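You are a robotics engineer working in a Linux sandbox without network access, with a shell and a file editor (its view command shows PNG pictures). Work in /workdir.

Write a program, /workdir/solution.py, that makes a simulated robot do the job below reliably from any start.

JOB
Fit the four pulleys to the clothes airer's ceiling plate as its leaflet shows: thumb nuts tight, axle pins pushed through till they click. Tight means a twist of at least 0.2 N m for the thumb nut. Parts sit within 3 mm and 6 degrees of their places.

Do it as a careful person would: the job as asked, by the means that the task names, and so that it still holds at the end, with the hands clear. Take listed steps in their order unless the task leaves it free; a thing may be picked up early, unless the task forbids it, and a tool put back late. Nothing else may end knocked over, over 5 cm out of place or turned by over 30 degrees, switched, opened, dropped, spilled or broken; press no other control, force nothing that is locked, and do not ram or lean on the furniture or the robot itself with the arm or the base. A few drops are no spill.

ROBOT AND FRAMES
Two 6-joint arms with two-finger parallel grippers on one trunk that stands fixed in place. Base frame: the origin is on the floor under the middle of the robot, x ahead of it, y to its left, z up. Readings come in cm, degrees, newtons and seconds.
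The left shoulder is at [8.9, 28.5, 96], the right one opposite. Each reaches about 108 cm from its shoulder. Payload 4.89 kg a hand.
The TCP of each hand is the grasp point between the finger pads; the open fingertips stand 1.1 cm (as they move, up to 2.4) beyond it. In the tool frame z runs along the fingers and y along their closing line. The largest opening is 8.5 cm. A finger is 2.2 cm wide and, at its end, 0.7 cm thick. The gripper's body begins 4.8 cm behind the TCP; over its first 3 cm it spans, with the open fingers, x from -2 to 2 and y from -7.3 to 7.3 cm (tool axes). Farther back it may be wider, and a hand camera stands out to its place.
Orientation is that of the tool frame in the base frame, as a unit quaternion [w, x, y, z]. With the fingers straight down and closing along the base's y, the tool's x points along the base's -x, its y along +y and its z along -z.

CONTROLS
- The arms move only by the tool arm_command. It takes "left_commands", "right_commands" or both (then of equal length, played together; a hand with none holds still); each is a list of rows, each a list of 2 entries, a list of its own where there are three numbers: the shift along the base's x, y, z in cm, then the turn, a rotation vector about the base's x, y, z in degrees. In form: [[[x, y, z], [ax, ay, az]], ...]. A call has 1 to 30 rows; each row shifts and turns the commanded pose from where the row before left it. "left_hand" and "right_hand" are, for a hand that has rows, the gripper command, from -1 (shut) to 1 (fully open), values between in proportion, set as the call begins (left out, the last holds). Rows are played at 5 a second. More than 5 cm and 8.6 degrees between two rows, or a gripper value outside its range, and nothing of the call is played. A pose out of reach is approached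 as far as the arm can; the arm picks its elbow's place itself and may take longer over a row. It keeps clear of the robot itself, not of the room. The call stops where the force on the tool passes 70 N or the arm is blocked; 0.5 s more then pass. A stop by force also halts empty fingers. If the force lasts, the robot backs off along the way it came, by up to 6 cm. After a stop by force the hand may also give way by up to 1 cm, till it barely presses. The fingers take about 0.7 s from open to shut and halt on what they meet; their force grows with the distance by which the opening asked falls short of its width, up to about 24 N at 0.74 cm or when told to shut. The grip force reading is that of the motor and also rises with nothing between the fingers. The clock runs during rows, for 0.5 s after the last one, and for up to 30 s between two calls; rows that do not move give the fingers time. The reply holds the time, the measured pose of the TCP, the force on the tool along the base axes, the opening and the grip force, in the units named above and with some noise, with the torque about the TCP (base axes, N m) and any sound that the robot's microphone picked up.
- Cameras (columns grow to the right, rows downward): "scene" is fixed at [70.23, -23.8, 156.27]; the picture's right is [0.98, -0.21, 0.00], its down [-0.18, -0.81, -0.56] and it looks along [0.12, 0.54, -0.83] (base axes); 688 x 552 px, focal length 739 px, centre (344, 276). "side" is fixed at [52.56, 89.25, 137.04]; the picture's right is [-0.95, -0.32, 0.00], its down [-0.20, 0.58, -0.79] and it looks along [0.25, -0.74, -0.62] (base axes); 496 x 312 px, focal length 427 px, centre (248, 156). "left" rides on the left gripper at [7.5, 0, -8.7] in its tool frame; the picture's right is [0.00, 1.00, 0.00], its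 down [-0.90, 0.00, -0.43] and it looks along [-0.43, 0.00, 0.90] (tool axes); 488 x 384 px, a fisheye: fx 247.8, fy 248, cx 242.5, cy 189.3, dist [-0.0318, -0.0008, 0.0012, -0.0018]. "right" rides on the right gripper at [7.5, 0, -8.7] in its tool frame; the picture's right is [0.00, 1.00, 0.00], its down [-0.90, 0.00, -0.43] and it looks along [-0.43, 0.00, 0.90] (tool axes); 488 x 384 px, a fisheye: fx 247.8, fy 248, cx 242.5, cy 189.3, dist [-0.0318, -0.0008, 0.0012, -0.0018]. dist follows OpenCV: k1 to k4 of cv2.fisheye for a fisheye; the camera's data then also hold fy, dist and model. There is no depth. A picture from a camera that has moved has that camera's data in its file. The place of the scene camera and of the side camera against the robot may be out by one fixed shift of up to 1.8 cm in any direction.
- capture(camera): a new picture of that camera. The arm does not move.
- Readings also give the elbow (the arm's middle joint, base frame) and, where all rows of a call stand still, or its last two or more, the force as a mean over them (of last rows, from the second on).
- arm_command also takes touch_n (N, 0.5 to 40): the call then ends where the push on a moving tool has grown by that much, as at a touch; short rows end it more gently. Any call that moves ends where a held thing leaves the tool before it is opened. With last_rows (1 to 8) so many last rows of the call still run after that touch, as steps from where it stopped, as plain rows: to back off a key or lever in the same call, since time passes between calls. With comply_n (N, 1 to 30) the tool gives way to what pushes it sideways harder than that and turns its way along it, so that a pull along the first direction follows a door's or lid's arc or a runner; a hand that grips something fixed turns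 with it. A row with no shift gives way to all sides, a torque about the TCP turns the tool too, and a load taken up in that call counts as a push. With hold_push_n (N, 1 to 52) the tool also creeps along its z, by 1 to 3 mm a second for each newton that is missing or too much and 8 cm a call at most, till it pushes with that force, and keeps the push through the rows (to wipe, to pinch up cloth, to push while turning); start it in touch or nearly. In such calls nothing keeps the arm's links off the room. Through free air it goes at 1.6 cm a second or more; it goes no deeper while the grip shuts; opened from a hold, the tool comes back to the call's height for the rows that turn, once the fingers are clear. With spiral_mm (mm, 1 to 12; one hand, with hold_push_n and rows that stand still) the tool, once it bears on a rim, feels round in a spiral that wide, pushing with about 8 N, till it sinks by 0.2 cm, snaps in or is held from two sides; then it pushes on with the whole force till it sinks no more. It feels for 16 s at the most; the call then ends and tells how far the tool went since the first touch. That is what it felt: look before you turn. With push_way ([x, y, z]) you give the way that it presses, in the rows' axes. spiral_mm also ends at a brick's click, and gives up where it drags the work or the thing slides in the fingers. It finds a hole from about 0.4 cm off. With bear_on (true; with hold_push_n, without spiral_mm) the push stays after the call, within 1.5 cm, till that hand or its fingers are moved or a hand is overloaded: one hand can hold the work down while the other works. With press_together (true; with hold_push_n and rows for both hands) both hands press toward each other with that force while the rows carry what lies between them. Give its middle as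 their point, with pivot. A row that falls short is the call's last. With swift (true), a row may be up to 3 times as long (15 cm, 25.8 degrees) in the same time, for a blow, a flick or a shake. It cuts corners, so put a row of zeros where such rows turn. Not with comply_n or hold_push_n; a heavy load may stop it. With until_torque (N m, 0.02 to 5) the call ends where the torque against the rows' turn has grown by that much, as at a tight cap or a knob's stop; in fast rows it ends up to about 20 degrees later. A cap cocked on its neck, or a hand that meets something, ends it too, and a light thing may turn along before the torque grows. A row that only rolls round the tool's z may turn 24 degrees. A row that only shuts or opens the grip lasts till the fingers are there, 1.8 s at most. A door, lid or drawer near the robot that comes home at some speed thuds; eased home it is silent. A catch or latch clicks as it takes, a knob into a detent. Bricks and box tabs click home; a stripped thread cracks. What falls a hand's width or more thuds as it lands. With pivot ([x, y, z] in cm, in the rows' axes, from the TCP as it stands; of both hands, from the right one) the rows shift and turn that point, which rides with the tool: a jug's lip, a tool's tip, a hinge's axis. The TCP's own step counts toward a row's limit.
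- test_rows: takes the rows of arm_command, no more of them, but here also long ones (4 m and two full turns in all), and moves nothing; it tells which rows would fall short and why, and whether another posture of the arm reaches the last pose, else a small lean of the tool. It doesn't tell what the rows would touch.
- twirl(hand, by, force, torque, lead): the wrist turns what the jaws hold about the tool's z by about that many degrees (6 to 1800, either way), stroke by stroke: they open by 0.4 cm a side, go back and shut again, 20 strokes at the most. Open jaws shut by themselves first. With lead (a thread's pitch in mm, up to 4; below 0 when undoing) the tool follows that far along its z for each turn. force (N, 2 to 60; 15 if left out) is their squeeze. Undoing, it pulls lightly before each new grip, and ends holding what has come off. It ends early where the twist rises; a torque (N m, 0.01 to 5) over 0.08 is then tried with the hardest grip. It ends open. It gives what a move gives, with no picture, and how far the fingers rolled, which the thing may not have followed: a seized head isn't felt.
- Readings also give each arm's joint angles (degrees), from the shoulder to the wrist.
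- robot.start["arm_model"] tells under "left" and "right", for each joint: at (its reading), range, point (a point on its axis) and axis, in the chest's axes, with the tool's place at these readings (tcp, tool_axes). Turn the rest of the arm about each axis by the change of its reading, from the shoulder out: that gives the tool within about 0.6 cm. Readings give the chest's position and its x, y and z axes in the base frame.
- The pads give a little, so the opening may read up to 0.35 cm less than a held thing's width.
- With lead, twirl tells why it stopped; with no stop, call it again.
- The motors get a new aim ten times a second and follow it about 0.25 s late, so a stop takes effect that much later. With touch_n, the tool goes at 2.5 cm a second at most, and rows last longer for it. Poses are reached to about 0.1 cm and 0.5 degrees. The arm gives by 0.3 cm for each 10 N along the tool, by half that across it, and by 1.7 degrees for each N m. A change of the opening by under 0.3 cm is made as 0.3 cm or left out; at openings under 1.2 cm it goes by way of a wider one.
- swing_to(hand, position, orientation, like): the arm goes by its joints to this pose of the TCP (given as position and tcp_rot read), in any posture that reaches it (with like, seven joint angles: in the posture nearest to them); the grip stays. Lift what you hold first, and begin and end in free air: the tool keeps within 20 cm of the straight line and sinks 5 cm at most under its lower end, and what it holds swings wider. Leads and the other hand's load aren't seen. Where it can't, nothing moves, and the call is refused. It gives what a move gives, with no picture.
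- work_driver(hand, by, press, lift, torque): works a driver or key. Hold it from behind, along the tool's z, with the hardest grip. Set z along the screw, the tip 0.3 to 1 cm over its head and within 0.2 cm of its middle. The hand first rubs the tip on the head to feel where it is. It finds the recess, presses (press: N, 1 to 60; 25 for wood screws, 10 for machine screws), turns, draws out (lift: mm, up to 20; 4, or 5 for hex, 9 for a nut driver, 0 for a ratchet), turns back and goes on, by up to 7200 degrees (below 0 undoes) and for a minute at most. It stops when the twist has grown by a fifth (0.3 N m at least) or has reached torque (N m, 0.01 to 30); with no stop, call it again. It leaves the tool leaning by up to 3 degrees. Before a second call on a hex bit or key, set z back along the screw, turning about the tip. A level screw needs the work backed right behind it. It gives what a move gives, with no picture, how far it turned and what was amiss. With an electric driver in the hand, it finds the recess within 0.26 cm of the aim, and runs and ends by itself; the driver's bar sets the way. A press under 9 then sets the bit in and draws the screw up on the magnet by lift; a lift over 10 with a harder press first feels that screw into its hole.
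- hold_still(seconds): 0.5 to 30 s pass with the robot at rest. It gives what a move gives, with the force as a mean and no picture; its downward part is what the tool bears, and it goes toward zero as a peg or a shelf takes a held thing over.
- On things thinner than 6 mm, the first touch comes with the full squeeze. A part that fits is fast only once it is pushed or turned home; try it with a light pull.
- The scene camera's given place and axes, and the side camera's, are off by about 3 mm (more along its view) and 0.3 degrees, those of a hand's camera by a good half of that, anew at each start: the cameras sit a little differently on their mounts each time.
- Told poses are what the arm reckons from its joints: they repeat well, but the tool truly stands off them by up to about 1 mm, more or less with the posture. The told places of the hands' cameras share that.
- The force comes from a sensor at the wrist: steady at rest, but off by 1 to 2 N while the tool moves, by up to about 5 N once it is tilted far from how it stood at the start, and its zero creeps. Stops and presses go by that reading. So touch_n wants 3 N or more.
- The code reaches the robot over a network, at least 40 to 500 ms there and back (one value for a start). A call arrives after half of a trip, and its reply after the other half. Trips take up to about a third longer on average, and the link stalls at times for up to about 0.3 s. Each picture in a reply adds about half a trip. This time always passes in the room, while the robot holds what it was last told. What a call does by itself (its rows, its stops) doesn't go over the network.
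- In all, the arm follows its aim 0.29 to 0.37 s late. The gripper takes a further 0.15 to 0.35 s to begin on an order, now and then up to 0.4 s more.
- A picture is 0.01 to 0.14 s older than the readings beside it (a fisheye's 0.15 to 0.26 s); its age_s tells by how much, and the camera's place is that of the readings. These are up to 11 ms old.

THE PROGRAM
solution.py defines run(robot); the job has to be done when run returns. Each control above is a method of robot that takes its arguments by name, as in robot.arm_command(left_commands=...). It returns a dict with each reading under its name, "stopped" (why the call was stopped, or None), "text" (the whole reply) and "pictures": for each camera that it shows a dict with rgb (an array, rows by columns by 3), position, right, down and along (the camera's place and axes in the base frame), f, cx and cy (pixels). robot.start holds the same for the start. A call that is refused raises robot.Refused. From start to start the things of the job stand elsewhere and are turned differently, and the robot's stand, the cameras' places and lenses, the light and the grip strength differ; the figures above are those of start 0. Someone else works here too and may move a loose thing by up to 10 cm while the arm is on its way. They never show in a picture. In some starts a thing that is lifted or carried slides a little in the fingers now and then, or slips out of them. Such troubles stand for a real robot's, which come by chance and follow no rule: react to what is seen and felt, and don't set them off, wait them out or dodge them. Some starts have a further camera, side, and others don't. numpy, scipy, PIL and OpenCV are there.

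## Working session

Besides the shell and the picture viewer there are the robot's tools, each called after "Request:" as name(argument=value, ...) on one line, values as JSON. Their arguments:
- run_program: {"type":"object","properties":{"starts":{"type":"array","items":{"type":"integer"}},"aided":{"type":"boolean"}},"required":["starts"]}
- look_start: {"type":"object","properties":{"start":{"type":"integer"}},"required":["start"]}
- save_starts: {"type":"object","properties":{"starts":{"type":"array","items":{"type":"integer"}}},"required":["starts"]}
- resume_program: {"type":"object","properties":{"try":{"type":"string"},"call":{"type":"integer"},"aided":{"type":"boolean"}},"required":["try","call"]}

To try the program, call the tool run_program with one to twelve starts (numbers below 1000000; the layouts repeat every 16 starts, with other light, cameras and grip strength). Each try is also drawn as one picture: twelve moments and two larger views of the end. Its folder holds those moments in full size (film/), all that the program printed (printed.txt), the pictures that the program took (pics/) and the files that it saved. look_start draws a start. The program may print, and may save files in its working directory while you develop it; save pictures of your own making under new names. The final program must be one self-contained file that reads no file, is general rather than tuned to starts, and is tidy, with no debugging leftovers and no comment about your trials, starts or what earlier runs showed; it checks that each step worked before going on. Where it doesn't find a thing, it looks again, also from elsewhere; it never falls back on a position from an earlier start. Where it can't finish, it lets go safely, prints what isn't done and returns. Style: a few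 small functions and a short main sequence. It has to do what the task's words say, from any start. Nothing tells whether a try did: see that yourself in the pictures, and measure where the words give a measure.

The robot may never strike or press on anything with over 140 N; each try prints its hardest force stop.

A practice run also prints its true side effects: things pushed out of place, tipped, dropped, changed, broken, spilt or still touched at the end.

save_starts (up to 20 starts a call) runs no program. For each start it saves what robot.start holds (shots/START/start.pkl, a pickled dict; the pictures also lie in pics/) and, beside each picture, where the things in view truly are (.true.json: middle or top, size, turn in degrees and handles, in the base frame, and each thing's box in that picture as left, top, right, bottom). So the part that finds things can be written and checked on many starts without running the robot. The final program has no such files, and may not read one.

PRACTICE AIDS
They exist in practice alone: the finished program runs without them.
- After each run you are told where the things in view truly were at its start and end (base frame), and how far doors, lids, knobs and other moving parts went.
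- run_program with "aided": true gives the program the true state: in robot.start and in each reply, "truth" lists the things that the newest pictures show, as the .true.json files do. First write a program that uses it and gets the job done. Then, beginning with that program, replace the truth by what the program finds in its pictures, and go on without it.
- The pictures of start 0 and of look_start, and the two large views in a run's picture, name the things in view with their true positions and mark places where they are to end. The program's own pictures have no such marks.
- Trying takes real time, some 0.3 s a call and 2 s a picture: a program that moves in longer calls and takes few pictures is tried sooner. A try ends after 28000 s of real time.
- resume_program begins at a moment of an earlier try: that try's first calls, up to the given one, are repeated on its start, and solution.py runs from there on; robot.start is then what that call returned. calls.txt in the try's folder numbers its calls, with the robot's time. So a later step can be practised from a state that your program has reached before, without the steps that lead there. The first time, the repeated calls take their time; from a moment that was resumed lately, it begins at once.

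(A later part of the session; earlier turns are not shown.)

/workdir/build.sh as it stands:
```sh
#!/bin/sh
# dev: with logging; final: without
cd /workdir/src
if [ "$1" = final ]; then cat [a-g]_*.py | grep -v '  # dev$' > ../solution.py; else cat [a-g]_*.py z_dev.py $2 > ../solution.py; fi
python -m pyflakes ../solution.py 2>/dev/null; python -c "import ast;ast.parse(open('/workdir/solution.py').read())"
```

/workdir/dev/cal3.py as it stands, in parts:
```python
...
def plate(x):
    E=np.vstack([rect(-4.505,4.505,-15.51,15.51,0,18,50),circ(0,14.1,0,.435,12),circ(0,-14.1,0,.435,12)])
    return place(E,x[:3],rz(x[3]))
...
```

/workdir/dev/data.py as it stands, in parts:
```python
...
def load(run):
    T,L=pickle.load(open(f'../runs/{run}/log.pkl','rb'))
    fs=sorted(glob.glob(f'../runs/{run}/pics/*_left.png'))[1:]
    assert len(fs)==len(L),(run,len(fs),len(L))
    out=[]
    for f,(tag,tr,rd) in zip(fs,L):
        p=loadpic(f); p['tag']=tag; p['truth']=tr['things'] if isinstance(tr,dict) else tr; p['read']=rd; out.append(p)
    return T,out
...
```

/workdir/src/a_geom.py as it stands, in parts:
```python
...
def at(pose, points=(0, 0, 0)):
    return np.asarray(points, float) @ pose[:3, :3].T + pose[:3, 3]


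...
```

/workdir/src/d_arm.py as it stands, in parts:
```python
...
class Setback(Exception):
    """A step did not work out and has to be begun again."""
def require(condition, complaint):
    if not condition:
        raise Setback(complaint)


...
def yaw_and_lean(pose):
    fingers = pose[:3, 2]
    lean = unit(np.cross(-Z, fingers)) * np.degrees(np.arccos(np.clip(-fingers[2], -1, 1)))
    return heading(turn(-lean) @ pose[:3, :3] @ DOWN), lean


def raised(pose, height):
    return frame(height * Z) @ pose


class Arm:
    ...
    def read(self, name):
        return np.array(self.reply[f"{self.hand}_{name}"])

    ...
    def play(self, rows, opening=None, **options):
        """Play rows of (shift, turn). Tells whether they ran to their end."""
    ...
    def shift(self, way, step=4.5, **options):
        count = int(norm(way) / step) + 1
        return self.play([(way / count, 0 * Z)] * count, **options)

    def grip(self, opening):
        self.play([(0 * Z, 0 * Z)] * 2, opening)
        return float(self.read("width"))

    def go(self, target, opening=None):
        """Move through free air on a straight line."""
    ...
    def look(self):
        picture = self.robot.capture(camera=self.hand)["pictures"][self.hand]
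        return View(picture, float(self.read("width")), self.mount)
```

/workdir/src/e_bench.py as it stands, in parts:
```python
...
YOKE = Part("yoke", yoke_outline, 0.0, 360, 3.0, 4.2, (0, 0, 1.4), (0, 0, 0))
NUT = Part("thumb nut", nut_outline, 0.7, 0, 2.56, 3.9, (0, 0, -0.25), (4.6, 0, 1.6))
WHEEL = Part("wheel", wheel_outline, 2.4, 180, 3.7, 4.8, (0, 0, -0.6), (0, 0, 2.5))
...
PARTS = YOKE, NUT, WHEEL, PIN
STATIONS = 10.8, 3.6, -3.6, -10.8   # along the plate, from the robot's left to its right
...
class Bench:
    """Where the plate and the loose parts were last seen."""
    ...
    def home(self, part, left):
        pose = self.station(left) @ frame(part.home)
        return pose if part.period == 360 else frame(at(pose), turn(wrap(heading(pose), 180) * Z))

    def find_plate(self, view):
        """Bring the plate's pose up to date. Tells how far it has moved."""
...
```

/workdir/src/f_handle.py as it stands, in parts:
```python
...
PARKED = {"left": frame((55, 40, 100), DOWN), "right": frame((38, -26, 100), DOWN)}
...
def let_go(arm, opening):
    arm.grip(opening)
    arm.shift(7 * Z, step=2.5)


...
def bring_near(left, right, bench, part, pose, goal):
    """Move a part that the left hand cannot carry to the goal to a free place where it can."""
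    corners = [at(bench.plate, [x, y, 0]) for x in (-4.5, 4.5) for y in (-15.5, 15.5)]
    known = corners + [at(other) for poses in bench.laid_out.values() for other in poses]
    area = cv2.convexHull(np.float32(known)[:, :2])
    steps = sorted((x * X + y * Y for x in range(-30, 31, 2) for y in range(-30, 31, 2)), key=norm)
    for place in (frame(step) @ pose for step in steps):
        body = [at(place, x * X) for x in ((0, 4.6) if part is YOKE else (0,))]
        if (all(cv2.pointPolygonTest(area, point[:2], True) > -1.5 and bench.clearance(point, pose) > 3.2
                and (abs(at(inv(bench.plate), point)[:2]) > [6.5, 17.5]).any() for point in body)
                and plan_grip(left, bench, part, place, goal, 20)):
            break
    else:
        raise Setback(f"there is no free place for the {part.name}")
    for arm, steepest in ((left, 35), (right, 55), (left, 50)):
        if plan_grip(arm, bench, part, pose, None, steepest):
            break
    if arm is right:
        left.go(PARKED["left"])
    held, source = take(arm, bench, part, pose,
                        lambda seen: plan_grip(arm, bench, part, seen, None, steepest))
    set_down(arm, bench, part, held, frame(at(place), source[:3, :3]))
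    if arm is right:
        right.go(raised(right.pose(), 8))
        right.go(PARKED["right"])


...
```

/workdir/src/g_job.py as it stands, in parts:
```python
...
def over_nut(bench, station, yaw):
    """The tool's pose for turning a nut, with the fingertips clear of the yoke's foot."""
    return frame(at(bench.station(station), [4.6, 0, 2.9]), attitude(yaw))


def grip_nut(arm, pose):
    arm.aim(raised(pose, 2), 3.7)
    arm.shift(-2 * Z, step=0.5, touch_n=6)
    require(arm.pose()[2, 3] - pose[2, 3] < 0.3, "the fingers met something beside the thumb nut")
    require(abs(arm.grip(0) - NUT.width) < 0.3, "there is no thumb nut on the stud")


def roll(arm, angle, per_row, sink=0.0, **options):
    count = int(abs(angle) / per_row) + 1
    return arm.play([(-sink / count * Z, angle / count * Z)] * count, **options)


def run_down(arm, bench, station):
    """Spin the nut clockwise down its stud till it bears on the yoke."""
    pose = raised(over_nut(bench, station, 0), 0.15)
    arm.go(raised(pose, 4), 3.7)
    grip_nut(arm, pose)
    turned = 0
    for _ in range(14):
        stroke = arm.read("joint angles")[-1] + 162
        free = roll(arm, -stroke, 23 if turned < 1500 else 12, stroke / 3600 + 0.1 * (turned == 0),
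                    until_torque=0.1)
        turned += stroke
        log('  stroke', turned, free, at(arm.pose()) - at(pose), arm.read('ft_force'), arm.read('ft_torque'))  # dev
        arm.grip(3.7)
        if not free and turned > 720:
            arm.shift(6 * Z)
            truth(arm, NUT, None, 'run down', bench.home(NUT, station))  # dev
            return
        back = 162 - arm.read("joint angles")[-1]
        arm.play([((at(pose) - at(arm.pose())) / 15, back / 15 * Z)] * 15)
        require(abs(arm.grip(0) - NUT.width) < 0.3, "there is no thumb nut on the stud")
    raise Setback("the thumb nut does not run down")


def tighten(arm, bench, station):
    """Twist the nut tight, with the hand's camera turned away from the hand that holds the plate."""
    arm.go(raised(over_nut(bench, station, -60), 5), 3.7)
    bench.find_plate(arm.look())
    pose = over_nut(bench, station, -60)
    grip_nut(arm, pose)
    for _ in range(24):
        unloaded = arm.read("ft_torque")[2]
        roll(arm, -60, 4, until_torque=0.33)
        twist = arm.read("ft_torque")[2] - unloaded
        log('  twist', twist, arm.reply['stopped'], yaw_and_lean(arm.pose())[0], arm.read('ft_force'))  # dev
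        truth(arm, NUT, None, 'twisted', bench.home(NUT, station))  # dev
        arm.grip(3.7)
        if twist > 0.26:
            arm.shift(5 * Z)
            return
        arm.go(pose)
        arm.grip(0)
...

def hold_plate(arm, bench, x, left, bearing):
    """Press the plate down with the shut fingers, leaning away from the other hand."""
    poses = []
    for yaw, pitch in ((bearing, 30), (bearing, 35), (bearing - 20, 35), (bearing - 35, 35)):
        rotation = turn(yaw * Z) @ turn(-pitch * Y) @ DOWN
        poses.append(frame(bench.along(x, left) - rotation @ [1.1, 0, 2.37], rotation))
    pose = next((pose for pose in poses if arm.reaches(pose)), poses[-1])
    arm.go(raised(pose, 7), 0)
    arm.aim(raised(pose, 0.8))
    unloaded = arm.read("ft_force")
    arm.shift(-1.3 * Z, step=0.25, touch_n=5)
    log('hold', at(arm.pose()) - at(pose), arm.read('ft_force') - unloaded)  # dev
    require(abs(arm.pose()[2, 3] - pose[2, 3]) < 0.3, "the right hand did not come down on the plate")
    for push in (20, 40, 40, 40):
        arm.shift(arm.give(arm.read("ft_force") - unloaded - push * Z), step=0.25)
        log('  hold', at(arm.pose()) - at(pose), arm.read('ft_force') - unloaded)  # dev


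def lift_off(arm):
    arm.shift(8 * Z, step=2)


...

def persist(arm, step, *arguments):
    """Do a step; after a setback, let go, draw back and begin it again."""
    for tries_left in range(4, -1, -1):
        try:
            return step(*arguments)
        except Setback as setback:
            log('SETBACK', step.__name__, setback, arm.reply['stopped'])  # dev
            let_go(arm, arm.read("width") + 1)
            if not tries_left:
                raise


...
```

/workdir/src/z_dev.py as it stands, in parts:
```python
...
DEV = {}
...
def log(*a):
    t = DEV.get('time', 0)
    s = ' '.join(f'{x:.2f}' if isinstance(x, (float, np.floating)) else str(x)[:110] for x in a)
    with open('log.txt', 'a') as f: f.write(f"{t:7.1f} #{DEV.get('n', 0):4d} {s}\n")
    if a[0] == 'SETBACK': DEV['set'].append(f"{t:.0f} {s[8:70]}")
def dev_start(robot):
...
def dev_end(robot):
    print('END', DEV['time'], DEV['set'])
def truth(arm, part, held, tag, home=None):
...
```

```bash
cd /workdir; python - <<'EOF'
import re
p='src/g_job.py'; s=open(p).read()
a=s.index('def run_down'); b=s.index('def hold_plate')
s=s[:a]+'''def run_down(arm, bench, station):
    """Spin the nut clockwise down its stud till it stops, and stops again at once in a new grip."""
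    pose = raised(over_nut(bench, station, 0), 0.15)
    arm.go(raised(pose, 4), 3.7)
    grip_nut(arm, pose)
    turned, free = 0, True
    for _ in range(16):
        start = arm.read("joint angles")[-1]
        was_free, free = free, roll(arm, -start - 162, 23 if turned < 1700 and free else 10,
                                    0.1 + 0.05 * (turned == 0), until_torque=0.1)
        stroke = start - arm.read("joint angles")[-1]
        turned += stroke
        log('  stroke', turned, free, at(arm.pose()) - at(pose), arm.read('ft_force'), arm.read('ft_torque'))  # dev
        arm.grip(3.7)
        if not free and not was_free and stroke < 45:
            arm.shift(6 * Z)
            truth(arm, NUT, None, 'run down', bench.home(NUT, station))  # dev
            return
        back = 162 - arm.read("joint angles")[-1]
        count = int(back / 23) + 1
        arm.play([((at(pose) - at(arm.pose())) / count, back / count * Z)] * count)
        require(abs(arm.grip(0) - NUT.width) < 0.3, "there is no thumb nut on the stud")
    raise Setback("the thumb nut does not run down")


def tighten(arm, bench, station):
    """Twist the nut tight, with the hand's camera turned away from the hand that holds the plate."""
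    arm.go(raised(over_nut(bench, station, -60), 5), 3.7)
    bench.find_plate(arm.look())
    for _ in range(3):
        unloaded = arm.read("ft_torque")[2]
        grip_nut(arm, over_nut(bench, station, -60))
        for _ in range(5):
            roll(arm, -11.9, 4)
            twist = arm.read("ft_torque")[2] - unloaded
            log('  twist', twist, yaw_and_lean(arm.pose())[0], arm.read('ft_force'), arm.read('grasp_force'))  # dev
            if twist > 0.32:
                let_go(arm, 3.7)
                truth(arm, NUT, None, 'twisted', bench.home(NUT, station))  # dev
                return
        let_go(arm, 3.7)
        truth(arm, NUT, None, 'twisted', bench.home(NUT, station))  # dev
    raise Setback("the thumb nut does not get tight")


'''+s[b:]
a=s.index('def hold_plate'); b=s.index('    poses = []')
s=s[:a]+'''def hold_plate(watcher, arm, bench, x, left, bearing):
    """Press the plate down with the shut fingers, leaning away from the other hand."""
    watcher.go(raised(over_nut(bench, STATIONS[0], -30), 8))
    bench.find_plate(watcher.look())
'''+s[b:]
s=s.replace('''def lift_off(arm):
    arm.shift(8 * Z, step=2)
''','''def park(arm):
    arm.shift(8 * Z, step=2)
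    arm.go(PARKED[arm.hand])
''')
a=s.index('def persist')
s=s[:a]+'''def leaflet(left, right, bench):
    """The steps in their order: what each is called, the hand that does it, and its call."""
    yield "find the plate and the parts", left, survey, left, bench
    for number, station in enumerate(STATIONS, 1):
        yield f"set yoke {number}", left, put_on, left, right, bench, YOKE, station
    for number, station in enumerate(STATIONS, 1):
        yield f"set thumb nut {number}", left, put_on, left, right, bench, NUT, station
        yield f"run thumb nut {number} down", left, run_down, left, bench, station
    yield "hold the plate", right, hold_plate, left, right, bench, -3.3, -14.9, 90
    for number, station in enumerate(STATIONS, 1):
        yield f"tighten thumb nut {number}", left, tighten, left, bench, station
    yield "free the plate", right, park, right
    for number, station in enumerate(STATIONS, 1):
        yield f"set wheel {number}", left, put_on, left, right, bench, WHEEL, station
    for first, spot in ((0, (3.5, -7.2, 65)), (2, (3.3, -14.9, 90))):
        yield "hold the plate", right, hold_plate, left, right, bench, *spot
        for number, station in enumerate(STATIONS[first:first + 2], first + 1):
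            yield f"insert axle pin {number}", left, insert_pin, left, right, bench, station
            yield f"click axle pin {number}", left, click_pin, left, bench, station
        yield "free the plate", right, park, right
    yield "draw back", left, park, left


def persist(arm, step, *arguments):
    """Do a step; after a setback, let go, draw back and begin it again."""
    for tries_left in range(3, -1, -1):
        try:
            return step(*arguments)
        except Setback as setback:
            log('SETBACK', step.__name__, setback, arm.reply['stopped'])  # dev
            let_go(arm, arm.read("width") + 1)
            if not tries_left:
                raise


def run(robot):
    dev_start(robot)  # dev
    left, right, bench = Arm(robot, "left"), Arm(robot, "right"), Bench()
    steps = list(leaflet(left, right, bench))
    steps = dev_resume(steps, left, right, bench)  # dev
    try:
        if not RESUME:  # dev
          right.go(PARKED["right"], 0)  # dev
        while steps:
            dev_step(steps, left, right, bench)  # dev
            persist(*steps[0][1:])
            steps.pop(0)
    except (Setback, robot.Refused) as setback:
        print(f"Stopped: {setback}. Not done:", ", ".join(step[0] for step in steps))
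    dev_end(robot)  # dev
'''
open(p,'w').write(s)
p='src/f_handle.py'; s=open(p).read()
s=s.replace("cv2.convexHull(np.float32(known)[:, :2])","cv2.convexHull(np.float32([point[:2] for point in known]))")
s=s.replace("cv2.pointPolygonTest(area, point[:2], True)","cv2.pointPolygonTest(area, point[:2].tolist(), True)")
open(p,'w').write(s)
p='src/z_dev.py'; s=open(p).read()
s+='''
import pickle, base64
RESUME = None
def dev_step(steps, left, right, bench):
    state = dict(left=len(steps), n=DEV['n'], mounts=(left.mount, right.mount),
                 bench={k: ({p.name: x for p, x in v.items()} if isinstance(v, dict) and k in ('loose', 'laid_out') else v) for k, v in bench.__dict__.items()})
    DEV.setdefault('states', {})[DEV['n']] = pickle.dumps(state)
    pickle.dump(DEV['states'], open('states.pkl', 'wb'))
    log('STEP', steps[0][0])
def dev_resume(steps, left, right, bench):
    if not RESUME: return steps
    state = pickle.loads(base64.b64decode(RESUME))
    left.mount[:], right.mount[:] = state['mounts']
    DEV['n'] = state['n']
    for k, v in state['bench'].items():
        setattr(bench, k, {p: v[p.name] for p in PARTS if p.name in v} if k in ('loose', 'laid_out') else v)
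    return steps[-state['left']:][:COUNT]
'''
open(p,'w').write(s)
EOF
cat > resume.sh <<'EOF'
#!/bin/sh
# resume.sh RUN CALL COUNT [extra.py]: build a dev program that goes on from that step
cd /workdir
python - "$@" <<'PY'
import sys,pickle,base64
st=pickle.load(open(f'runs/{sys.argv[1]}/states.pkl','rb'))[int(sys.argv[2])]
open('src/zz_resume.txt','w').write(f"\nRESUME = {base64.b64encode(st)!r}\nCOUNT = {sys.argv[3]}\n"+(open(sys.argv[4]).read() if len(sys.argv)>4 else ''))
PY
./build.sh dev zz_resume.txt
EOF
chmod +x resume.sh; ./build.sh
```

```text
(no output)
```

Request:
run_program(starts=[208,210,213,211], aided=true)

```text
start 208: the program ran to its end; ended at 154 s after 116 calls; force stops 0; side effects: none; picture: runs/018_start208/film.png
truly, at the start (base frame, cm): ceiling plate middle [78.5, 26.3, 72.9], turned -86.0 degrees; pulley yoke middle [93.1, 42.5, 73.7], turned -67.0 degrees; pulley wheel middle [69.9, 47.8, 74.4], turned -92.0 degrees; pulley yoke middle [94.8, 31.6, 73.7], turned -120.0 degrees; pulley wheel middle [74.9, 47.6, 74.4], turned -92.0 degrees; pulley yoke middle [93.7, 24.6, 73.7], turned -96.0 degrees; pulley wheel middle [79.9, 47.4, 74.4], turned -92.0 degrees; pulley yoke middle [97.0, 17.8, 73.7], turned -110.0 degrees; pulley wheel middle [84.9, 47.3, 74.4], turned -92.0 degrees; thumb nut middle [88.0, 10.5, 72.7], turned 164.0 degrees; axle pin middle [65.4, 37.0, 73.5], turned -88.0 degrees; thumb nut middle [102.0, 10.6, 72.7], turned -117.0 degrees; axle pin middle [65.5, 32.0, 73.5], turned -88.0 degrees; thumb nut middle [69.7, 6.0, 72.7], turned -36.0 degrees; axle pin middle [65.7, 27.0, 73.5], turned -88.0 degrees; thumb nut middle [75.6, 6.5, 72.7], turned 133.0 degrees
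truly, at the end (base frame, cm): ceiling plate middle [78.5, 26.3, 72.9], turned -86.0 degrees; pulley yoke middle [77.9, 37.1, 74.1], turned -86.0 degrees; pulley wheel middle [69.9, 47.8, 74.4], turned -92.0 degrees; pulley yoke middle [98.1, 34.3, 73.5], turned -79.0 degrees; pulley wheel middle [74.9, 47.6, 74.4], turned -92.0 degrees; pulley yoke middle [85.3, 28.1, 73.9], turned -92.0 degrees; pulley wheel middle [79.9, 47.4, 74.4], turned -92.0 degrees; pulley yoke middle [97.0, 17.8, 73.7], turned -110.0 degrees; pulley wheel middle [84.9, 47.3, 74.4], turned -92.0 degrees; thumb nut middle [88.0, 10.5, 72.7], turned 164.0 degrees; axle pin middle [65.4, 37.0, 73.5], turned -88.0 degrees; thumb nut middle [102.0, 10.6, 72.7], turned -117.0 degrees; axle pin middle [65.5, 32.0, 73.5], turned -88.0 degrees; thumb nut middle [69.7, 6.0, 72.7], turned -36.0 degrees; axle pin middle [65.7, 27.0, 73.5], turned -88.0 degrees; thumb nut middle [75.6, 6.5, 72.7], turned 133.0 degrees
Stopped: the yoke slipped out. Not done: set yoke 2, set yoke 3, set yoke 4, set thumb nut 1, run thumb nut 1 down, set thumb nut 2, run thumb nut 2 down, set thumb nut 3, run thumb nut 3 down, set thumb nut 4, run thumb nut 4 down, hold the plate, tighten thumb nut 1, tighten thumb nut 2, tighten thumb nut 3, tighten thumb nut 4, free the plate, set wheel 1, set wheel 2, set wheel 3, set wheel 4, hold the plate, insert axle pin 1, click axle pin 1, insert axle pin 2, click axle pin 2, free the plate, hold the plate, insert axle pin 3, click axle pin 3, insert axle pin 4, click axle pin 4, free the plate, draw back
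END 153.7 ['62 put_on the arm was stopped on its way stopped in row 5 (left h', '98 put_on the yoke did not go down into its place None', '136 put_on the yoke did not go down into its place None', '150 put_on the yoke slipped out None']

start 210: the program ran to its end; ended at 789 s after 432 calls; force stops 0; side effects: ap plate is still touched; picture: runs/018_start210/film.png
truly, at the start (base frame, cm): ceiling plate middle [82.5, 18.5, 72.9], turned -89.0 degrees; pulley yoke middle [95.8, 26.5, 73.7], turned -99.0 degrees; pulley wheel middle [70.7, 38.9, 74.4], turned -83.0 degrees; pulley yoke middle [93.9, 19.7, 73.7], turned -77.0 degrees; pulley wheel middle [75.7, 39.6, 74.4], turned -83.0 degrees; pulley yoke middle [94.9, 12.6, 73.7], turned -86.0 degrees; pulley wheel middle [80.7, 40.2, 74.4], turned -83.0 degrees; pulley yoke middle [97.4, 4.6, 73.7], turned -81.0 degrees; pulley wheel middle [85.6, 40.9, 74.4], turned -83.0 degrees; thumb nut middle [72.3, -0.2, 72.7], turned 32.0 degrees; axle pin middle [68.1, 25.0, 73.5], turned -90.0 degrees; thumb nut middle [62.0, 13.3, 72.7], turned -133.0 degrees; axle pin middle [68.1, 20.0, 73.5], turned -90.0 degrees; thumb nut middle [96.4, -2.3, 72.7], turned 19.0 degrees; axle pin middle [68.1, 15.0, 73.5], turned -90.0 degrees; thumb nut middle [74.4, 16.8, 72.7], turned -71.0 degrees
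truly, at the end (base frame, cm): ceiling plate middle [84.5, 19.0, 72.9], turned -115.0 degrees; pulley yoke middle [80.2, 9.1, 74.1], turned -114.0 degrees; pulley wheel middle [70.7, 38.9, 74.4], turned -83.0 degrees; pulley yoke middle [89.1, 28.8, 74.1], turned -115.0 degrees; pulley wheel middle [75.7, 39.6, 74.4], turned -83.0 degrees; pulley yoke middle [86.1, 22.2, 74.1], turned -115.0 degrees; pulley wheel middle [80.7, 40.2, 74.4], turned -83.0 degrees; pulley yoke middle [83.1, 15.6, 74.1], turned -115.0 degrees; pulley wheel middle [85.6, 40.9, 74.4], turned -83.0 degrees; thumb nut middle [85.1, 14.8, 73.4], turned 22.0 degrees; axle pin middle [68.1, 25.0, 73.5], turned -90.0 degrees; thumb nut middle [88.1, 21.3, 73.4], turned -146.0 degrees; axle pin middle [68.1, 20.0, 73.5], turned -90.0 degrees; thumb nut middle [82.0, 8.2, 73.4], turned 15.0 degrees; axle pin middle [68.1, 15.0, 73.5], turned -90.0 degrees; thumb nut middle [91.1, 27.8, 73.4], turned -96.0 degrees
Stopped: the fingers met something beside the thumb nut. Not done: tighten thumb nut 4, free the plate, set wheel 1, set wheel 2, set wheel 3, set wheel 4, hold the plate, insert axle pin 1, click axle pin 1, insert axle pin 2, click axle pin 2, free the plate, hold the plate, insert axle pin 3, click axle pin 3, insert axle pin 4, click axle pin 4, free the plate, draw back
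END 789.4 ['40 put_on the fingers missed the yoke None', '44 put_on the yoke is gone None', '757 tighten the fingers met something beside the thumb nut stopped', '767 tighten the fingers met something beside the thumb nut stopped', '777 tighten the fingers met something beside the thumb nut stopped', '786 tighten the fingers met something beside the thumb nut stopped']

start 213: the program ran to its end; ended at 833 s after 392 calls; force stops 0; side effects: ap plate is still touched; picture: runs/018_start213/film.png
truly, at the start (base frame, cm): ceiling plate middle [81.1, 11.6, 72.9], turned 92.0 degrees; pulley yoke middle [96.4, 28.0, 73.7], turned -108.0 degrees; pulley wheel middle [72.7, 40.9, 74.4], turned -95.0 degrees; pulley yoke middle [82.1, 32.5, 73.7], turned -100.0 degrees; pulley wheel middle [77.6, 40.4, 74.4], turned -95.0 degrees; pulley yoke middle [93.5, 12.8, 73.7], turned -104.0 degrees; pulley wheel middle [82.6, 40.0, 74.4], turned -95.0 degrees; pulley yoke middle [92.7, 7.2, 73.7], turned -87.0 degrees; pulley wheel middle [87.6, 39.5, 74.4], turned -95.0 degrees; thumb nut middle [67.7, -2.0, 72.7], turned -20.0 degrees; axle pin middle [69.5, 31.9, 73.5], turned -93.0 degrees; thumb nut middle [68.4, 8.8, 72.7], turned -176.0 degrees; axle pin middle [69.2, 26.9, 73.5], turned -93.0 degrees; thumb nut middle [104.6, -3.9, 72.7], turned -136.0 degrees; axle pin middle [68.9, 21.9, 73.5], turned -93.0 degrees; thumb nut middle [98.5, -2.6, 72.7], turned 134.0 degrees
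truly, at the end (base frame, cm): ceiling plate middle [84.4, 4.8, 72.9], turned 21.0 degrees; pulley yoke middle [74.3, 1.0, 74.1], turned 21.0 degrees; pulley wheel middle [72.7, 40.9, 74.4], turned -95.0 degrees; pulley yoke middle [94.5, 8.8, 74.1], turned 21.0 degrees; pulley wheel middle [77.6, 40.4, 74.4], turned -95.0 degrees; pulley yoke middle [87.7, 6.3, 74.1], turned 21.0 degrees; pulley wheel middle [82.6, 40.0, 74.4], turned -95.0 degrees; pulley yoke middle [81.0, 3.7, 74.1], turned 21.0 degrees; pulley wheel middle [87.6, 39.5, 74.4], turned -95.0 degrees; thumb nut middle [87.0, 8.2, 73.4], turned -60.0 degrees; axle pin middle [69.5, 31.9, 73.5], turned -93.0 degrees; thumb nut middle [93.7, 10.8, 73.4], turned 139.0 degrees; axle pin middle [69.2, 26.9, 73.5], turned -93.0 degrees; thumb nut middle [73.5, 3.1, 73.4], turned 165.0 degrees; axle pin middle [68.9, 21.9, 73.5], turned -93.0 degrees; thumb nut middle [80.2, 5.7, 73.4], turned 89.0 degrees
Stopped: a pose is out of reach. Not done: tighten thumb nut 1, tighten thumb nut 2, tighten thumb nut 3, tighten thumb nut 4, free the plate, set wheel 1, set wheel 2, set wheel 3, set wheel 4, hold the plate, insert axle pin 1, click axle pin 1, insert axle pin 2, click axle pin 2, free the plate, hold the plate, insert axle pin 3, click axle pin 3, insert axle pin 4, click axle pin 4, free the plate, draw back
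END 832.6 ['164 put_on the yoke did not go down into its place None', '820 tighten a pose is out of reach None', '824 tighten a pose is out of reach None', '827 tighten a pose is out of reach None', '830 tighten a pose is out of reach None']

start 211: the program ran to its end; ended at 602 s after 327 calls; force stops 0; side effects: none; picture: runs/018_start211/film.png
truly, at the start (base frame, cm): ceiling plate middle [86.3, 17.5, 72.9], turned -90.0 degrees; pulley yoke middle [98.2, 30.1, 73.7], turned -98.0 degrees; pulley wheel middle [83.4, 38.2, 74.4], turned -89.0 degrees; pulley yoke middle [96.1, 21.2, 73.7], turned -77.0 degrees; pulley wheel middle [88.4, 38.3, 74.4], turned -89.0 degrees; pulley yoke middle [98.8, 15.6, 73.7], turned -89.0 degrees; pulley wheel middle [93.4, 38.3, 74.4], turned -89.0 degrees; pulley yoke middle [97.0, 2.0, 73.7], turned -101.0 degrees; pulley wheel middle [98.4, 38.4, 74.4], turned -89.0 degrees; thumb nut middle [79.4, -2.6, 72.7], turned -119.0 degrees; axle pin middle [74.8, 27.6, 73.5], turned -82.0 degrees; thumb nut middle [77.6, 5.2, 72.7], turned -53.0 degrees; axle pin middle [75.5, 22.6, 73.5], turned -82.0 degrees; thumb nut middle [70.6, -1.3, 72.7], turned -2.0 degrees; axle pin middle [76.2, 17.6, 73.5], turned -82.0 degrees; thumb nut middle [68.6, 7.0, 72.7], turned 124.0 degrees
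truly, at the end (base frame, cm): ceiling plate middle [86.5, 17.7, 72.9], turned -90.0 degrees; pulley yoke middle [86.7, 28.6, 74.1], turned -91.0 degrees; pulley wheel middle [83.4, 38.2, 74.4], turned -89.0 degrees; pulley yoke middle [86.7, 21.4, 74.1], turned -90.0 degrees; pulley wheel middle [88.4, 38.3, 74.4], turned -89.0 degrees; pulley yoke middle [86.7, 14.1, 74.1], turned -90.0 degrees; pulley wheel middle [93.4, 38.3, 74.4], turned -89.0 degrees; pulley yoke middle [86.6, 7.0, 74.1], turned -90.0 degrees; pulley wheel middle [98.4, 38.4, 74.4], turned -89.0 degrees; thumb nut middle [88.8, 14.1, 73.4], turned -99.0 degrees; axle pin middle [74.8, 27.6, 73.5], turned -82.0 degrees; thumb nut middle [88.8, 28.5, 73.4], turned -34.0 degrees; axle pin middle [75.5, 22.6, 73.5], turned -82.0 degrees; thumb nut middle [76.7, -3.9, 72.7], turned -60.0 degrees; axle pin middle [76.2, 17.6, 73.5], turned -82.0 degrees; thumb nut middle [88.8, 21.3, 73.4], turned 142.0 degrees
Stopped: the thumb nut is gone. Not done: set thumb nut 4, run thumb nut 4 down, hold the plate, tighten thumb nut 1, tighten thumb nut 2, tighten thumb nut 3, tighten thumb nut 4, free the plate, set wheel 1, set wheel 2, set wheel 3, set wheel 4, hold the plate, insert axle pin 1, click axle pin 1, insert axle pin 2, click axle pin 2, free the plate, hold the plate, insert axle pin 3, click axle pin 3, insert axle pin 4, click axle pin 4, free the plate, draw back
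END 601.4 ['534 put_on the thumb nut slipped out None', '582 put_on the thumb nut did not go down into its place None', '593 put_on the fingers missed the thumb nut None', '598 put_on the thumb nut is gone None']
```

```bash
cd /workdir; grep -v "spot" runs/018_start208/log.txt | cut -c1-170 | sed -n 9,70p; echo; grep -E "twist|hold|plate \[" runs/018_start210/log.txt | tail -52 | cut -c1-130
```

```text
   48.0 #  30   lower [ 0.03  0.02 -0.  ] [-0.5  0.1  1.7] stopped in row 9 (left hand): the force on the tool changed by as much as was asked; the commanded pose now li
   50.9 #  33 plate [78.36 26.3  72.47] 4.32 1.00
   50.9 #  33    TRUE placed yoke [ 0.13  0.01 -0.  ] yaw -0.32 tilt 90 [72.4, 75.8]
   50.9 #  33 STEP set yoke 2
   56.5 #  37 take yoke [91.1  24.91 75.7 ] [0.05 0.01 0.02] [-0.2 -0.1  1.5]
   58.3 #  39    TRUE gripped yoke [ 0.14 -0.04 -0.  ] yaw 0.32 tilt 90 [72.0, 75.4]
   61.6 #  41    STOPPED stopped in row 5 (left hand): the held thing left the tool; the commanded pose is now the measured one 
   61.6 #  41 SETBACK put_on the arm was stopped on its way stopped in row 5 (left hand): the held thing left the tool; the commanded pose is now the measured one
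   71.8 #  48 take yoke [92.59 32.86 75.7 ] [ 0.04  0.02 -0.05] [0.2 0.  1.4]
   73.3 #  50    TRUE gripped yoke [ 0.07  0.01 -0.  ] yaw 0.28 tilt 90 [72.0, 75.4]
   77.9 #  54 plate [78.35 26.3  72.4 ] 4.31 0.92
   77.9 #  54 held yoke [-0.01  0.03 -0.  ] 0.75
   77.9 #  54    TRUE held yoke [0.03 0.06 0.02] yaw 0.00 tilt 90 [75.8, 79.2]
   82.6 #  58   lower [-0.01 -0.01  1.67] [ 1.5 -0.2 -5.4] stopped in row 3 (left hand): the force on the tool changed by as much as was asked; the commanded pose now li
   83.6 #  59   lower [ 0.02 -0.03  1.64] [0.1 1.3 1.8] None
   84.5 #  60   lower [ 0.03 -0.04  1.6 ] [-1.1  0.3  4.1] None
   85.4 #  61   lower [ 0.02 -0.01  1.53] [ 0.  -1.5  4.5] None
   86.4 #  62   lower [ 0.05 -0.01  1.46] [-1.  -0.1  3.9] None
   87.3 #  63   lower [ 0.   -0.04  1.35] [-0.9  0.8  3.7] None
   97.6 #  70 SETBACK put_on the yoke did not go down into its place None
  109.1 #  80 take yoke [93.47 32.35 75.7 ] [-0.01 -0.01 -0.03] [-0.4  0.6  2.2]
  110.9 #  82    TRUE gripped yoke [ 0.13 -0.   -0.  ] yaw 0.65 tilt 90 [72.0, 75.4]
  115.5 #  86 plate [78.33 26.3  72.42] 4.38 0.92
  115.5 #  86 held yoke [0.04 0.04 0.  ] 1.00
  115.5 #  86    TRUE held yoke [ 0.12 -0.01  0.02] yaw -0.11 tilt 90 [75.9, 79.3]
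  120.2 #  90   lower [0.02 0.01 1.78] [ 2.6 -1.6 -5.9] stopped in row 3 (left hand): the force on the tool changed by as much as was asked; the commanded pose now li
  121.1 #  91   lower [0.09 0.   1.76] [ 0.1 -1.7  2.8] None
  122.3 #  92   lower [ 0.11 -0.03  1.71] [ 0.6 -0.5  4.1] None
  123.2 #  93   lower [ 0.16 -0.04  1.52] [1.9 0.  2.4] None
  124.1 #  94   lower [ 0.16 -0.06  1.32] [ 1.2 -1.2 -1.5] None
  125.1 #  95   lower [ 0.23 -0.04  0.9 ] [ 1.7 -1.6 -2.2] None
  135.7 # 102 SETBACK put_on the yoke did not go down into its place None
  144.2 # 108 take yoke [94.21 31.85 75.7 ] [-0.02  0.04 -0.03] [0.  0.  1.3]
  145.9 # 110    TRUE gripped yoke [ 0.04  0.01 -0.  ] yaw 0.56 tilt 90 [72.0, 75.4]
  147.4 # 111    STOPPED stopped in row 3 (left hand): the held thing left the tool; the commanded pose is now the measured one 
  150.5 # 114 plate [78.38 26.29 72.41] 4.26 1.00
  150.5 # 114 SETBACK put_on the yoke slipped out None

   60.4 #  38 plate [82.52 18.53 72.47] 0.79 0.90
   69.8 #  45 plate [82.49 18.51 72.5 ] 0.86 1.00
   84.8 #  57 plate [82.53 18.5  72.5 ] 0.82 0.86
   93.7 #  63 plate [82.53 18.48 72.53] 0.89 0.93
  107.7 #  73 plate [82.47 18.52 72.52] 1.06 0.61
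  118.0 #  80 plate [82.52 18.48 72.57] 0.85 0.93
  144.1 #  99 plate [82.51 18.48 72.43] 0.88 0.72
  153.9 # 106 plate [82.51 18.49 72.53] 0.82 0.88
  167.0 # 117 plate [82.54 18.51 72.5 ] 0.83 0.96
  178.4 # 127 plate [82.61 18.48 72.52] 0.64 0.98
  299.3 # 179 plate [82.67 18.43 72.46] 0.40 0.90
  311.1 # 189 plate [82.63 18.46 72.55] 0.48 0.96
  433.5 # 242 plate [82.65 18.45 72.53] 0.16 0.87
  444.5 # 251 plate [82.67 18.44 72.5 ] 0.16 0.96
  576.0 # 307 plate [84.48 19.01 72.48] -24.79 0.94
  580.7 # 311 plate [84.37 19.1  72.59] -24.83 0.85
  589.7 # 318 plate [84.45 19.02 72.53] -25.06 0.89
  689.7 # 359 STEP hold the plate
  695.4 # 361 plate [84.49 18.96 72.51] -24.70 1.00
  703.2 # 364 hold [ 0.    0.02 -0.05] [0.4 0.4 0.2]
  704.6 # 365   hold [ 0.01  0.03 -0.05] [-2.1 -3.4 12.8]
  706.2 # 366   hold [ 0.01  0.02 -0.06] [-9.2 -7.9 32.5]
  707.4 # 367   hold [-0.02  0.   -0.07] [-1.6 -1.  35.5]
  708.4 # 368   hold [-0.02  0.   -0.07] [-2.6 -0.8 37.7]
  711.1 # 370 plate [84.5  19.01 72.48] -24.81 0.98
  718.6 # 375   twist 0.24 -71.20 [-1.6 -3.1  1. ] 42.8
  720.0 # 376   twist 0.42 -83.03 [-6.1 -3.   1. ] 42.8
  723.4 # 379    TRUE twisted thumb nut [-0.05 -0.05 -0.69] yaw -96.00 tilt 0 [72.7, 74.1]
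  725.2 # 381 plate [84.47 18.94 72.49] -24.86 1.00
  732.7 # 386   twist 0.35 -71.45 [-2.6 -2.8  1.1] 42.0
  736.1 # 389    TRUE twisted thumb nut [-0.05  0.07 -0.69] yaw -146.00 tilt 0 [72.7, 74.1]
  737.7 # 391 plate [84.47 18.91 72.49] -24.81 0.97
  745.5 # 396   twist 0.11 -71.86 [-1.2 -0.2  0.8] 42.6
  746.9 # 397   twist 0.36 -83.35 [-2.4 -2.6  0.6] 42.5
  749.9 # 400    TRUE twisted thumb nut [-0.05  0.13 -0.69] yaw 22.00 tilt 0 [72.7, 74.1]
  751.8 # 402 plate [84.49 18.9  72.48] -24.76 0.92
  762.0 # 410 plate [84.5  18.93 72.51] -24.74 0.90
  771.9 # 418 plate [84.53 18.95 72.49] -24.77 0.89
  781.3 # 426 plate [84.49 18.92 72.51] -24.77 0.92
```

View /workdir/runs/018_start208/film.png

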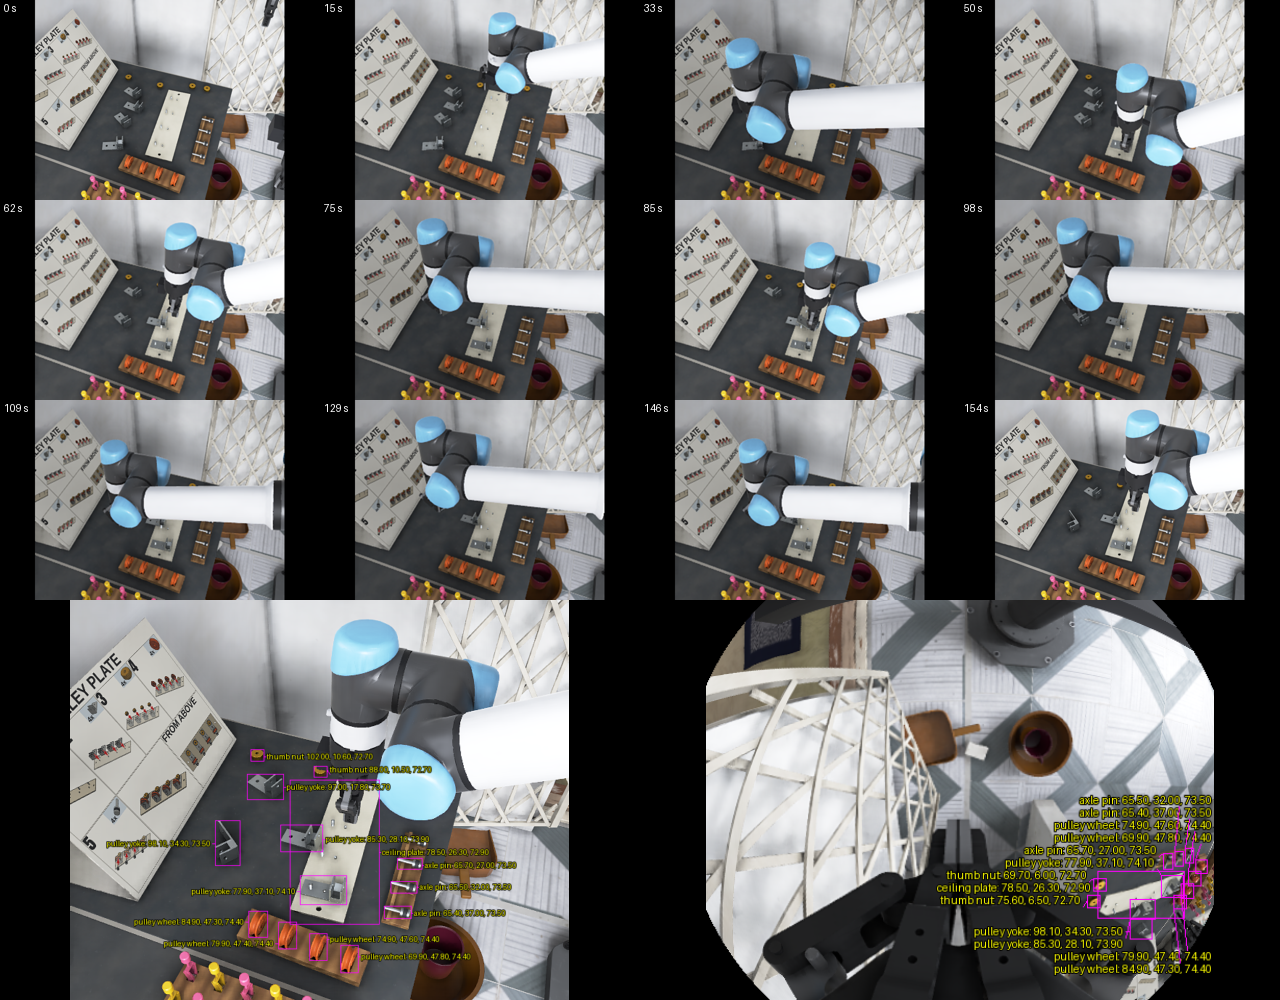

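```bash
cd /workdir; awk '$1>444 && $1<580' runs/018_start210/log.txt | grep -v spot | cut -c1-130; echo; awk '$1>690' runs/018_start213/log.txt | grep -v spot | cut -c1-130;  grep "plate \[" runs/018_start213/log.txt | cut -c1-60 | tail -12
```

```text
  444.5 # 251 plate [82.67 18.44 72.5 ] 0.16 0.96
  444.5 # 251    TRUE placed thumb nut [-0.03  0.05 -0.09] yaw 65.00 tilt 0 [73.3, 74.7]
  444.5 # 251 STEP run thumb nut 3 down
  455.6 # 258   stroke 172.20 True [-0.1  -0.02 -0.06] [-4.6  1.9  5.2] [-0.12  0.    0.04]
  465.0 # 262   stroke 272.10 False [ 0.16 -0.09 -0.19] [4.4 0.5 0.7] [-0.02 -0.09  0.03]
  478.6 # 267   stroke 596.90 True [-0.22  0.02 -0.05] [-5.6  1.9  1.9] [0.   0.05 0.02]
  492.0 # 271   stroke 920.80 True [ 0.37  0.02 -0.14] [4.7 1.7 1.2] [-0.17 -0.14  0.04]
  503.4 # 275   stroke 1244.90 True [-0.24  0.   -0.1 ] [-6.9  0.8  4.2] [0.14 0.07 0.03]
  514.8 # 279   stroke 1569.30 True [ 0.34  0.   -0.14] [3.  0.2 3. ] [-0.22 -0.2   0.02]
  526.2 # 283   stroke 1892.90 True [-0.21 -0.02 -0.14] [-3.7  1.   2.8] [0.03 0.12 0.05]
  543.0 # 288   stroke 2195.80 False [ 0.02 -0.01 -0.11] [-2.1  0.1  0.9] [-0.17 -0.09 -0.13]
  552.0 # 292   stroke 2197.20 False [-0.02 -0.02 -0.08] [0.2 0.9 0.9] [-0.15  0.06 -0.13]
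  554.8 # 295    TRUE run down thumb nut [-0.03 -0.05 -0.69] yaw 32.00 tilt 0 [72.7, 74.1]
  554.8 # 295 STEP set thumb nut 4
  569.2 # 301 take thumb nut [95.85 -2.04 75.09] [-0.06  0.06  0.02] [0.  0.5 1.4]
  571.1 # 303    TRUE gripped thumb nut [-0.11 -0.02 -0.09] yaw 19.00 tilt 0 [72.0, 73.4]
  576.0 # 307 plate [84.48 19.01 72.48] -24.79 0.94

  691.1 # 336   stroke 181.40 True [ 0.16 -0.08  0.02] [ 2.4 -0.7  2.9] [-0.19  0.05  0.02]
  701.7 # 340   stroke 315.90 False [-0.11  0.14 -0.16] [-3.5 -0.2 -0.3] [-0.32  0.04  0.01]
  721.1 # 345   stroke 640.00 True [ 0.18 -0.04 -0.06] [ 2.9 -0.9 -1.4] [-0.11  0.05  0.03]
  734.0 # 349   stroke 964.40 True [ 0.19 -0.04 -0.09] [ 3.6 -0.7 -0.8] [-0.24 -0.21  0.01]
  745.5 # 353   stroke 1288.60 True [-0.39  0.04 -0.1 ] [-6.3  3.   2.2] [-0.14  0.17  0.02]
  759.0 # 357   stroke 1613.10 True [ 0.42 -0.07 -0.08] [ 3.8 -0.5  0.3] [-0.43 -0.01  0.01]
  770.5 # 361   stroke 1877.50 False [-0.4  -0.   -0.11] [-0.7  2.1 -0.8] [-0.19 -0.06 -0.04]
  786.9 # 366   stroke 2197.00 False [ 0.01 -0.03 -0.17] [ 0.4  1.9 -1. ] [-0.16  0.03 -0.18]
  794.9 # 370   stroke 2197.90 False [-0.09 -0.14 -0.05] [-0.1  1.1 -1.4] [-0.19  0.09 -0.16]
  797.8 # 373    TRUE run down thumb nut [-0.15 -0.2  -0.51] yaw 165.00 tilt 0 [72.7, 74.1]
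  797.8 # 373 STEP hold the plate
  803.4 # 375 plate [84.37  5.03 72.33] 111.11 0.74
  814.0 # 380 hold [ 0.1  -0.01  0.11] [0.  0.3 0.8]
  815.5 # 381   hold [ 0.1  -0.01  0.1 ] [-3.1 -3.4 14.8]
  817.1 # 382   hold [ 0.09 -0.02  0.09] [-6.6 -4.7 33.4]
  818.4 # 383   hold [ 0.07 -0.04  0.09] [-2.6 -0.1 38.8]
  819.5 # 384   hold [ 0.07 -0.04  0.09] [-2.5 -0.4 39.1]
  819.5 # 384 STEP tighten thumb nut 1
  819.5 # 384 SETBACK tighten a pose is out of reach None
  823.6 # 386 SETBACK tighten a pose is out of reach None
  826.7 # 388 SETBACK tighten a pose is out of reach None
  829.9 # 390 SETBACK tighten a pose is out of reach None
  182.9 # 107 plate [81.11 11.59 72.15] -177.71 0.75
  190.2 # 112 plate [81.12 11.65 72.32] -177.68 0.87
  208.2 # 124 plate [81.07 11.61 72.31] -177.94 0.88
  217.7 # 131 plate [81.11 11.65 72.28] -177.85 0.96
  338.3 # 183 plate [81.14 11.68 72.31] -177.77 0.90
  344.9 # 188 plate [81.08 11.67 72.32] -177.70 0.90
  471.1 # 240 plate [81.08 11.67 72.28] -177.87 0.84
  479.1 # 246 plate [81.08 11.66 72.32] -177.96 0.82
  665.1 # 319 plate [83.29  8.86 72.32] 134.61 0.88
  670.7 # 323 plate [83.09  9.03 72.33] 134.58 0.75
  680.6 # 331 plate [83.11  9.01 72.38] 134.39 0.74
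  803.4 # 375 plate [84.37  5.03 72.33] 111.11 0.74
```

```bash
cd /workdir; grep -l twirl runs/*/calls.txt | head; for r in $(grep -l twirl runs/*/calls.txt | head -4); do echo $r; grep -B1 twirl $r | head -12; d=$(dirname $r); grep -n "twirl" $d/solution.py | head -5 | cut -c1-200; grep -i -E "rolled|stroke" $d/printed.txt | head -6 | cut -c1-400; done; nproc; ls -la --time-style=full-iso runs/018_start*/calls.txt runs/017_start*/calls.txt runs/017_start208/solution.py runs/017_start208/pics | head -12
```

```text
runs/004_start0/calls.txt
runs/010_start0/calls.txt
runs/012_start0/calls.txt
runs/004_start0/calls.txt
73 109.4 s capture
74 176.1 s twirl
75 176.6 s capture
76 240.0 s twirl
77 240.4 s capture
78 314.2 s twirl
65:        L.last=robot.twirl(hand='left',by=1440,force=15,torque=.3,lead=1.0);L.p,L.R=L.pose();L.rep('twirl');print(L.last['text']);print(L.last.keys());L.shot()
    >> fingers rolled: 1050.0
    >> strokes: 7
fingers rolled: 1050.0
strokes: 7
dict_keys(['stopped', 'text', 'time', 'left_position', 'left_tcp_rot', 'left_ft_force', 'left_mean force', 'left_ft_torque', 'left_width', 'left_grasp_force', 'left_joint angles', 'left_elbow', 'right_position', 'right_tcp_rot', 'right_ft_force', 'right_mean force', 'right_ft_torque', 'right_width', 'right_grasp_force', 'right_joint angles', 'right_elbow', 'chest position', 'chest axes', 'fingers 
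    >> fingers rolled: 900.0
runs/010_start0/calls.txt
219 434.6 s arm_command
220 442.9 s twirl
221 443.4 s capture
222 451.7 s twirl
110:    L.last=robot.twirl(hand='left',by=60,force=40,torque=.3,lead=1.0);L.p,L.R=L.pose();L.rep('twirl');L.truth('nut','plate')
111:    L.last=robot.twirl(hand='left',by=60,force=40,torque=.4,lead=1.0);L.p,L.R=L.pose();L.rep('twirl');L.truth('nut','plate')
    >> fingers rolled: 60.0
    >> strokes: 1
    >> fingers rolled: 60.0
    >> strokes: 1
runs/012_start0/calls.txt
126 253.6 s capture
127 270.0 s twirl
--
133 279.7 s arm_command
134 295.4 s twirl
--
140 305.0 s arm_command
141 320.3 s twirl
--
147 332.0 s arm_command
148 347.6 s twirl
--
80:        L.last=robot.twirl(hand='left',by=240,force=24,torque=th,lead=1.0);L.p,L.R=L.pose();L.rep('twirl');L.truth('nut','plate')
    >> fingers rolled: 80.0
    >> strokes: 3
    >> fingers rolled: 61.0
    >> strokes: 3
    >> fingers rolled: 28.0
    >> strokes: 2
2
-rw-r--r-- 1 agent agent 22760 1970-01-01 00:00:00.000000000 +0000 runs/017_start208/calls.txt
-rw-r--r-- 1 agent agent 43532 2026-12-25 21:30:14.812942916 +0000 runs/017_start208/solution.py
-rw-r--r-- 1 agent agent 22155 1970-01-01 00:00:00.000000000 +0000 runs/017_start210/calls.txt
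-rw-r--r-- 1 agent agent  5485 1970-01-01 00:00:00.000000000 +0000 runs/017_start213/calls.txt
-rw-r--r-- 1 agent agent  2502 1970-01-01 00:00:00.000000000 +0000 runs/018_start208/calls.txt
-rw-r--r-- 1 agent agent  9939 1970-01-01 00:00:00.000000000 +0000 runs/018_start210/calls.txt
-rw-r--r-- 1 agent agent  7463 1970-01-01 00:00:00.000000000 +0000 runs/018_start211/calls.txt
-rw-r--r-- 1 agent agent  9033 1970-01-01 00:00:00.000000000 +0000 runs/018_start213/calls.txt

runs/017_start208/pics:
total 43896
drwxr-xr-x 2 agent agent  16384 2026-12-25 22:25:50.713102835 +0000 .
```

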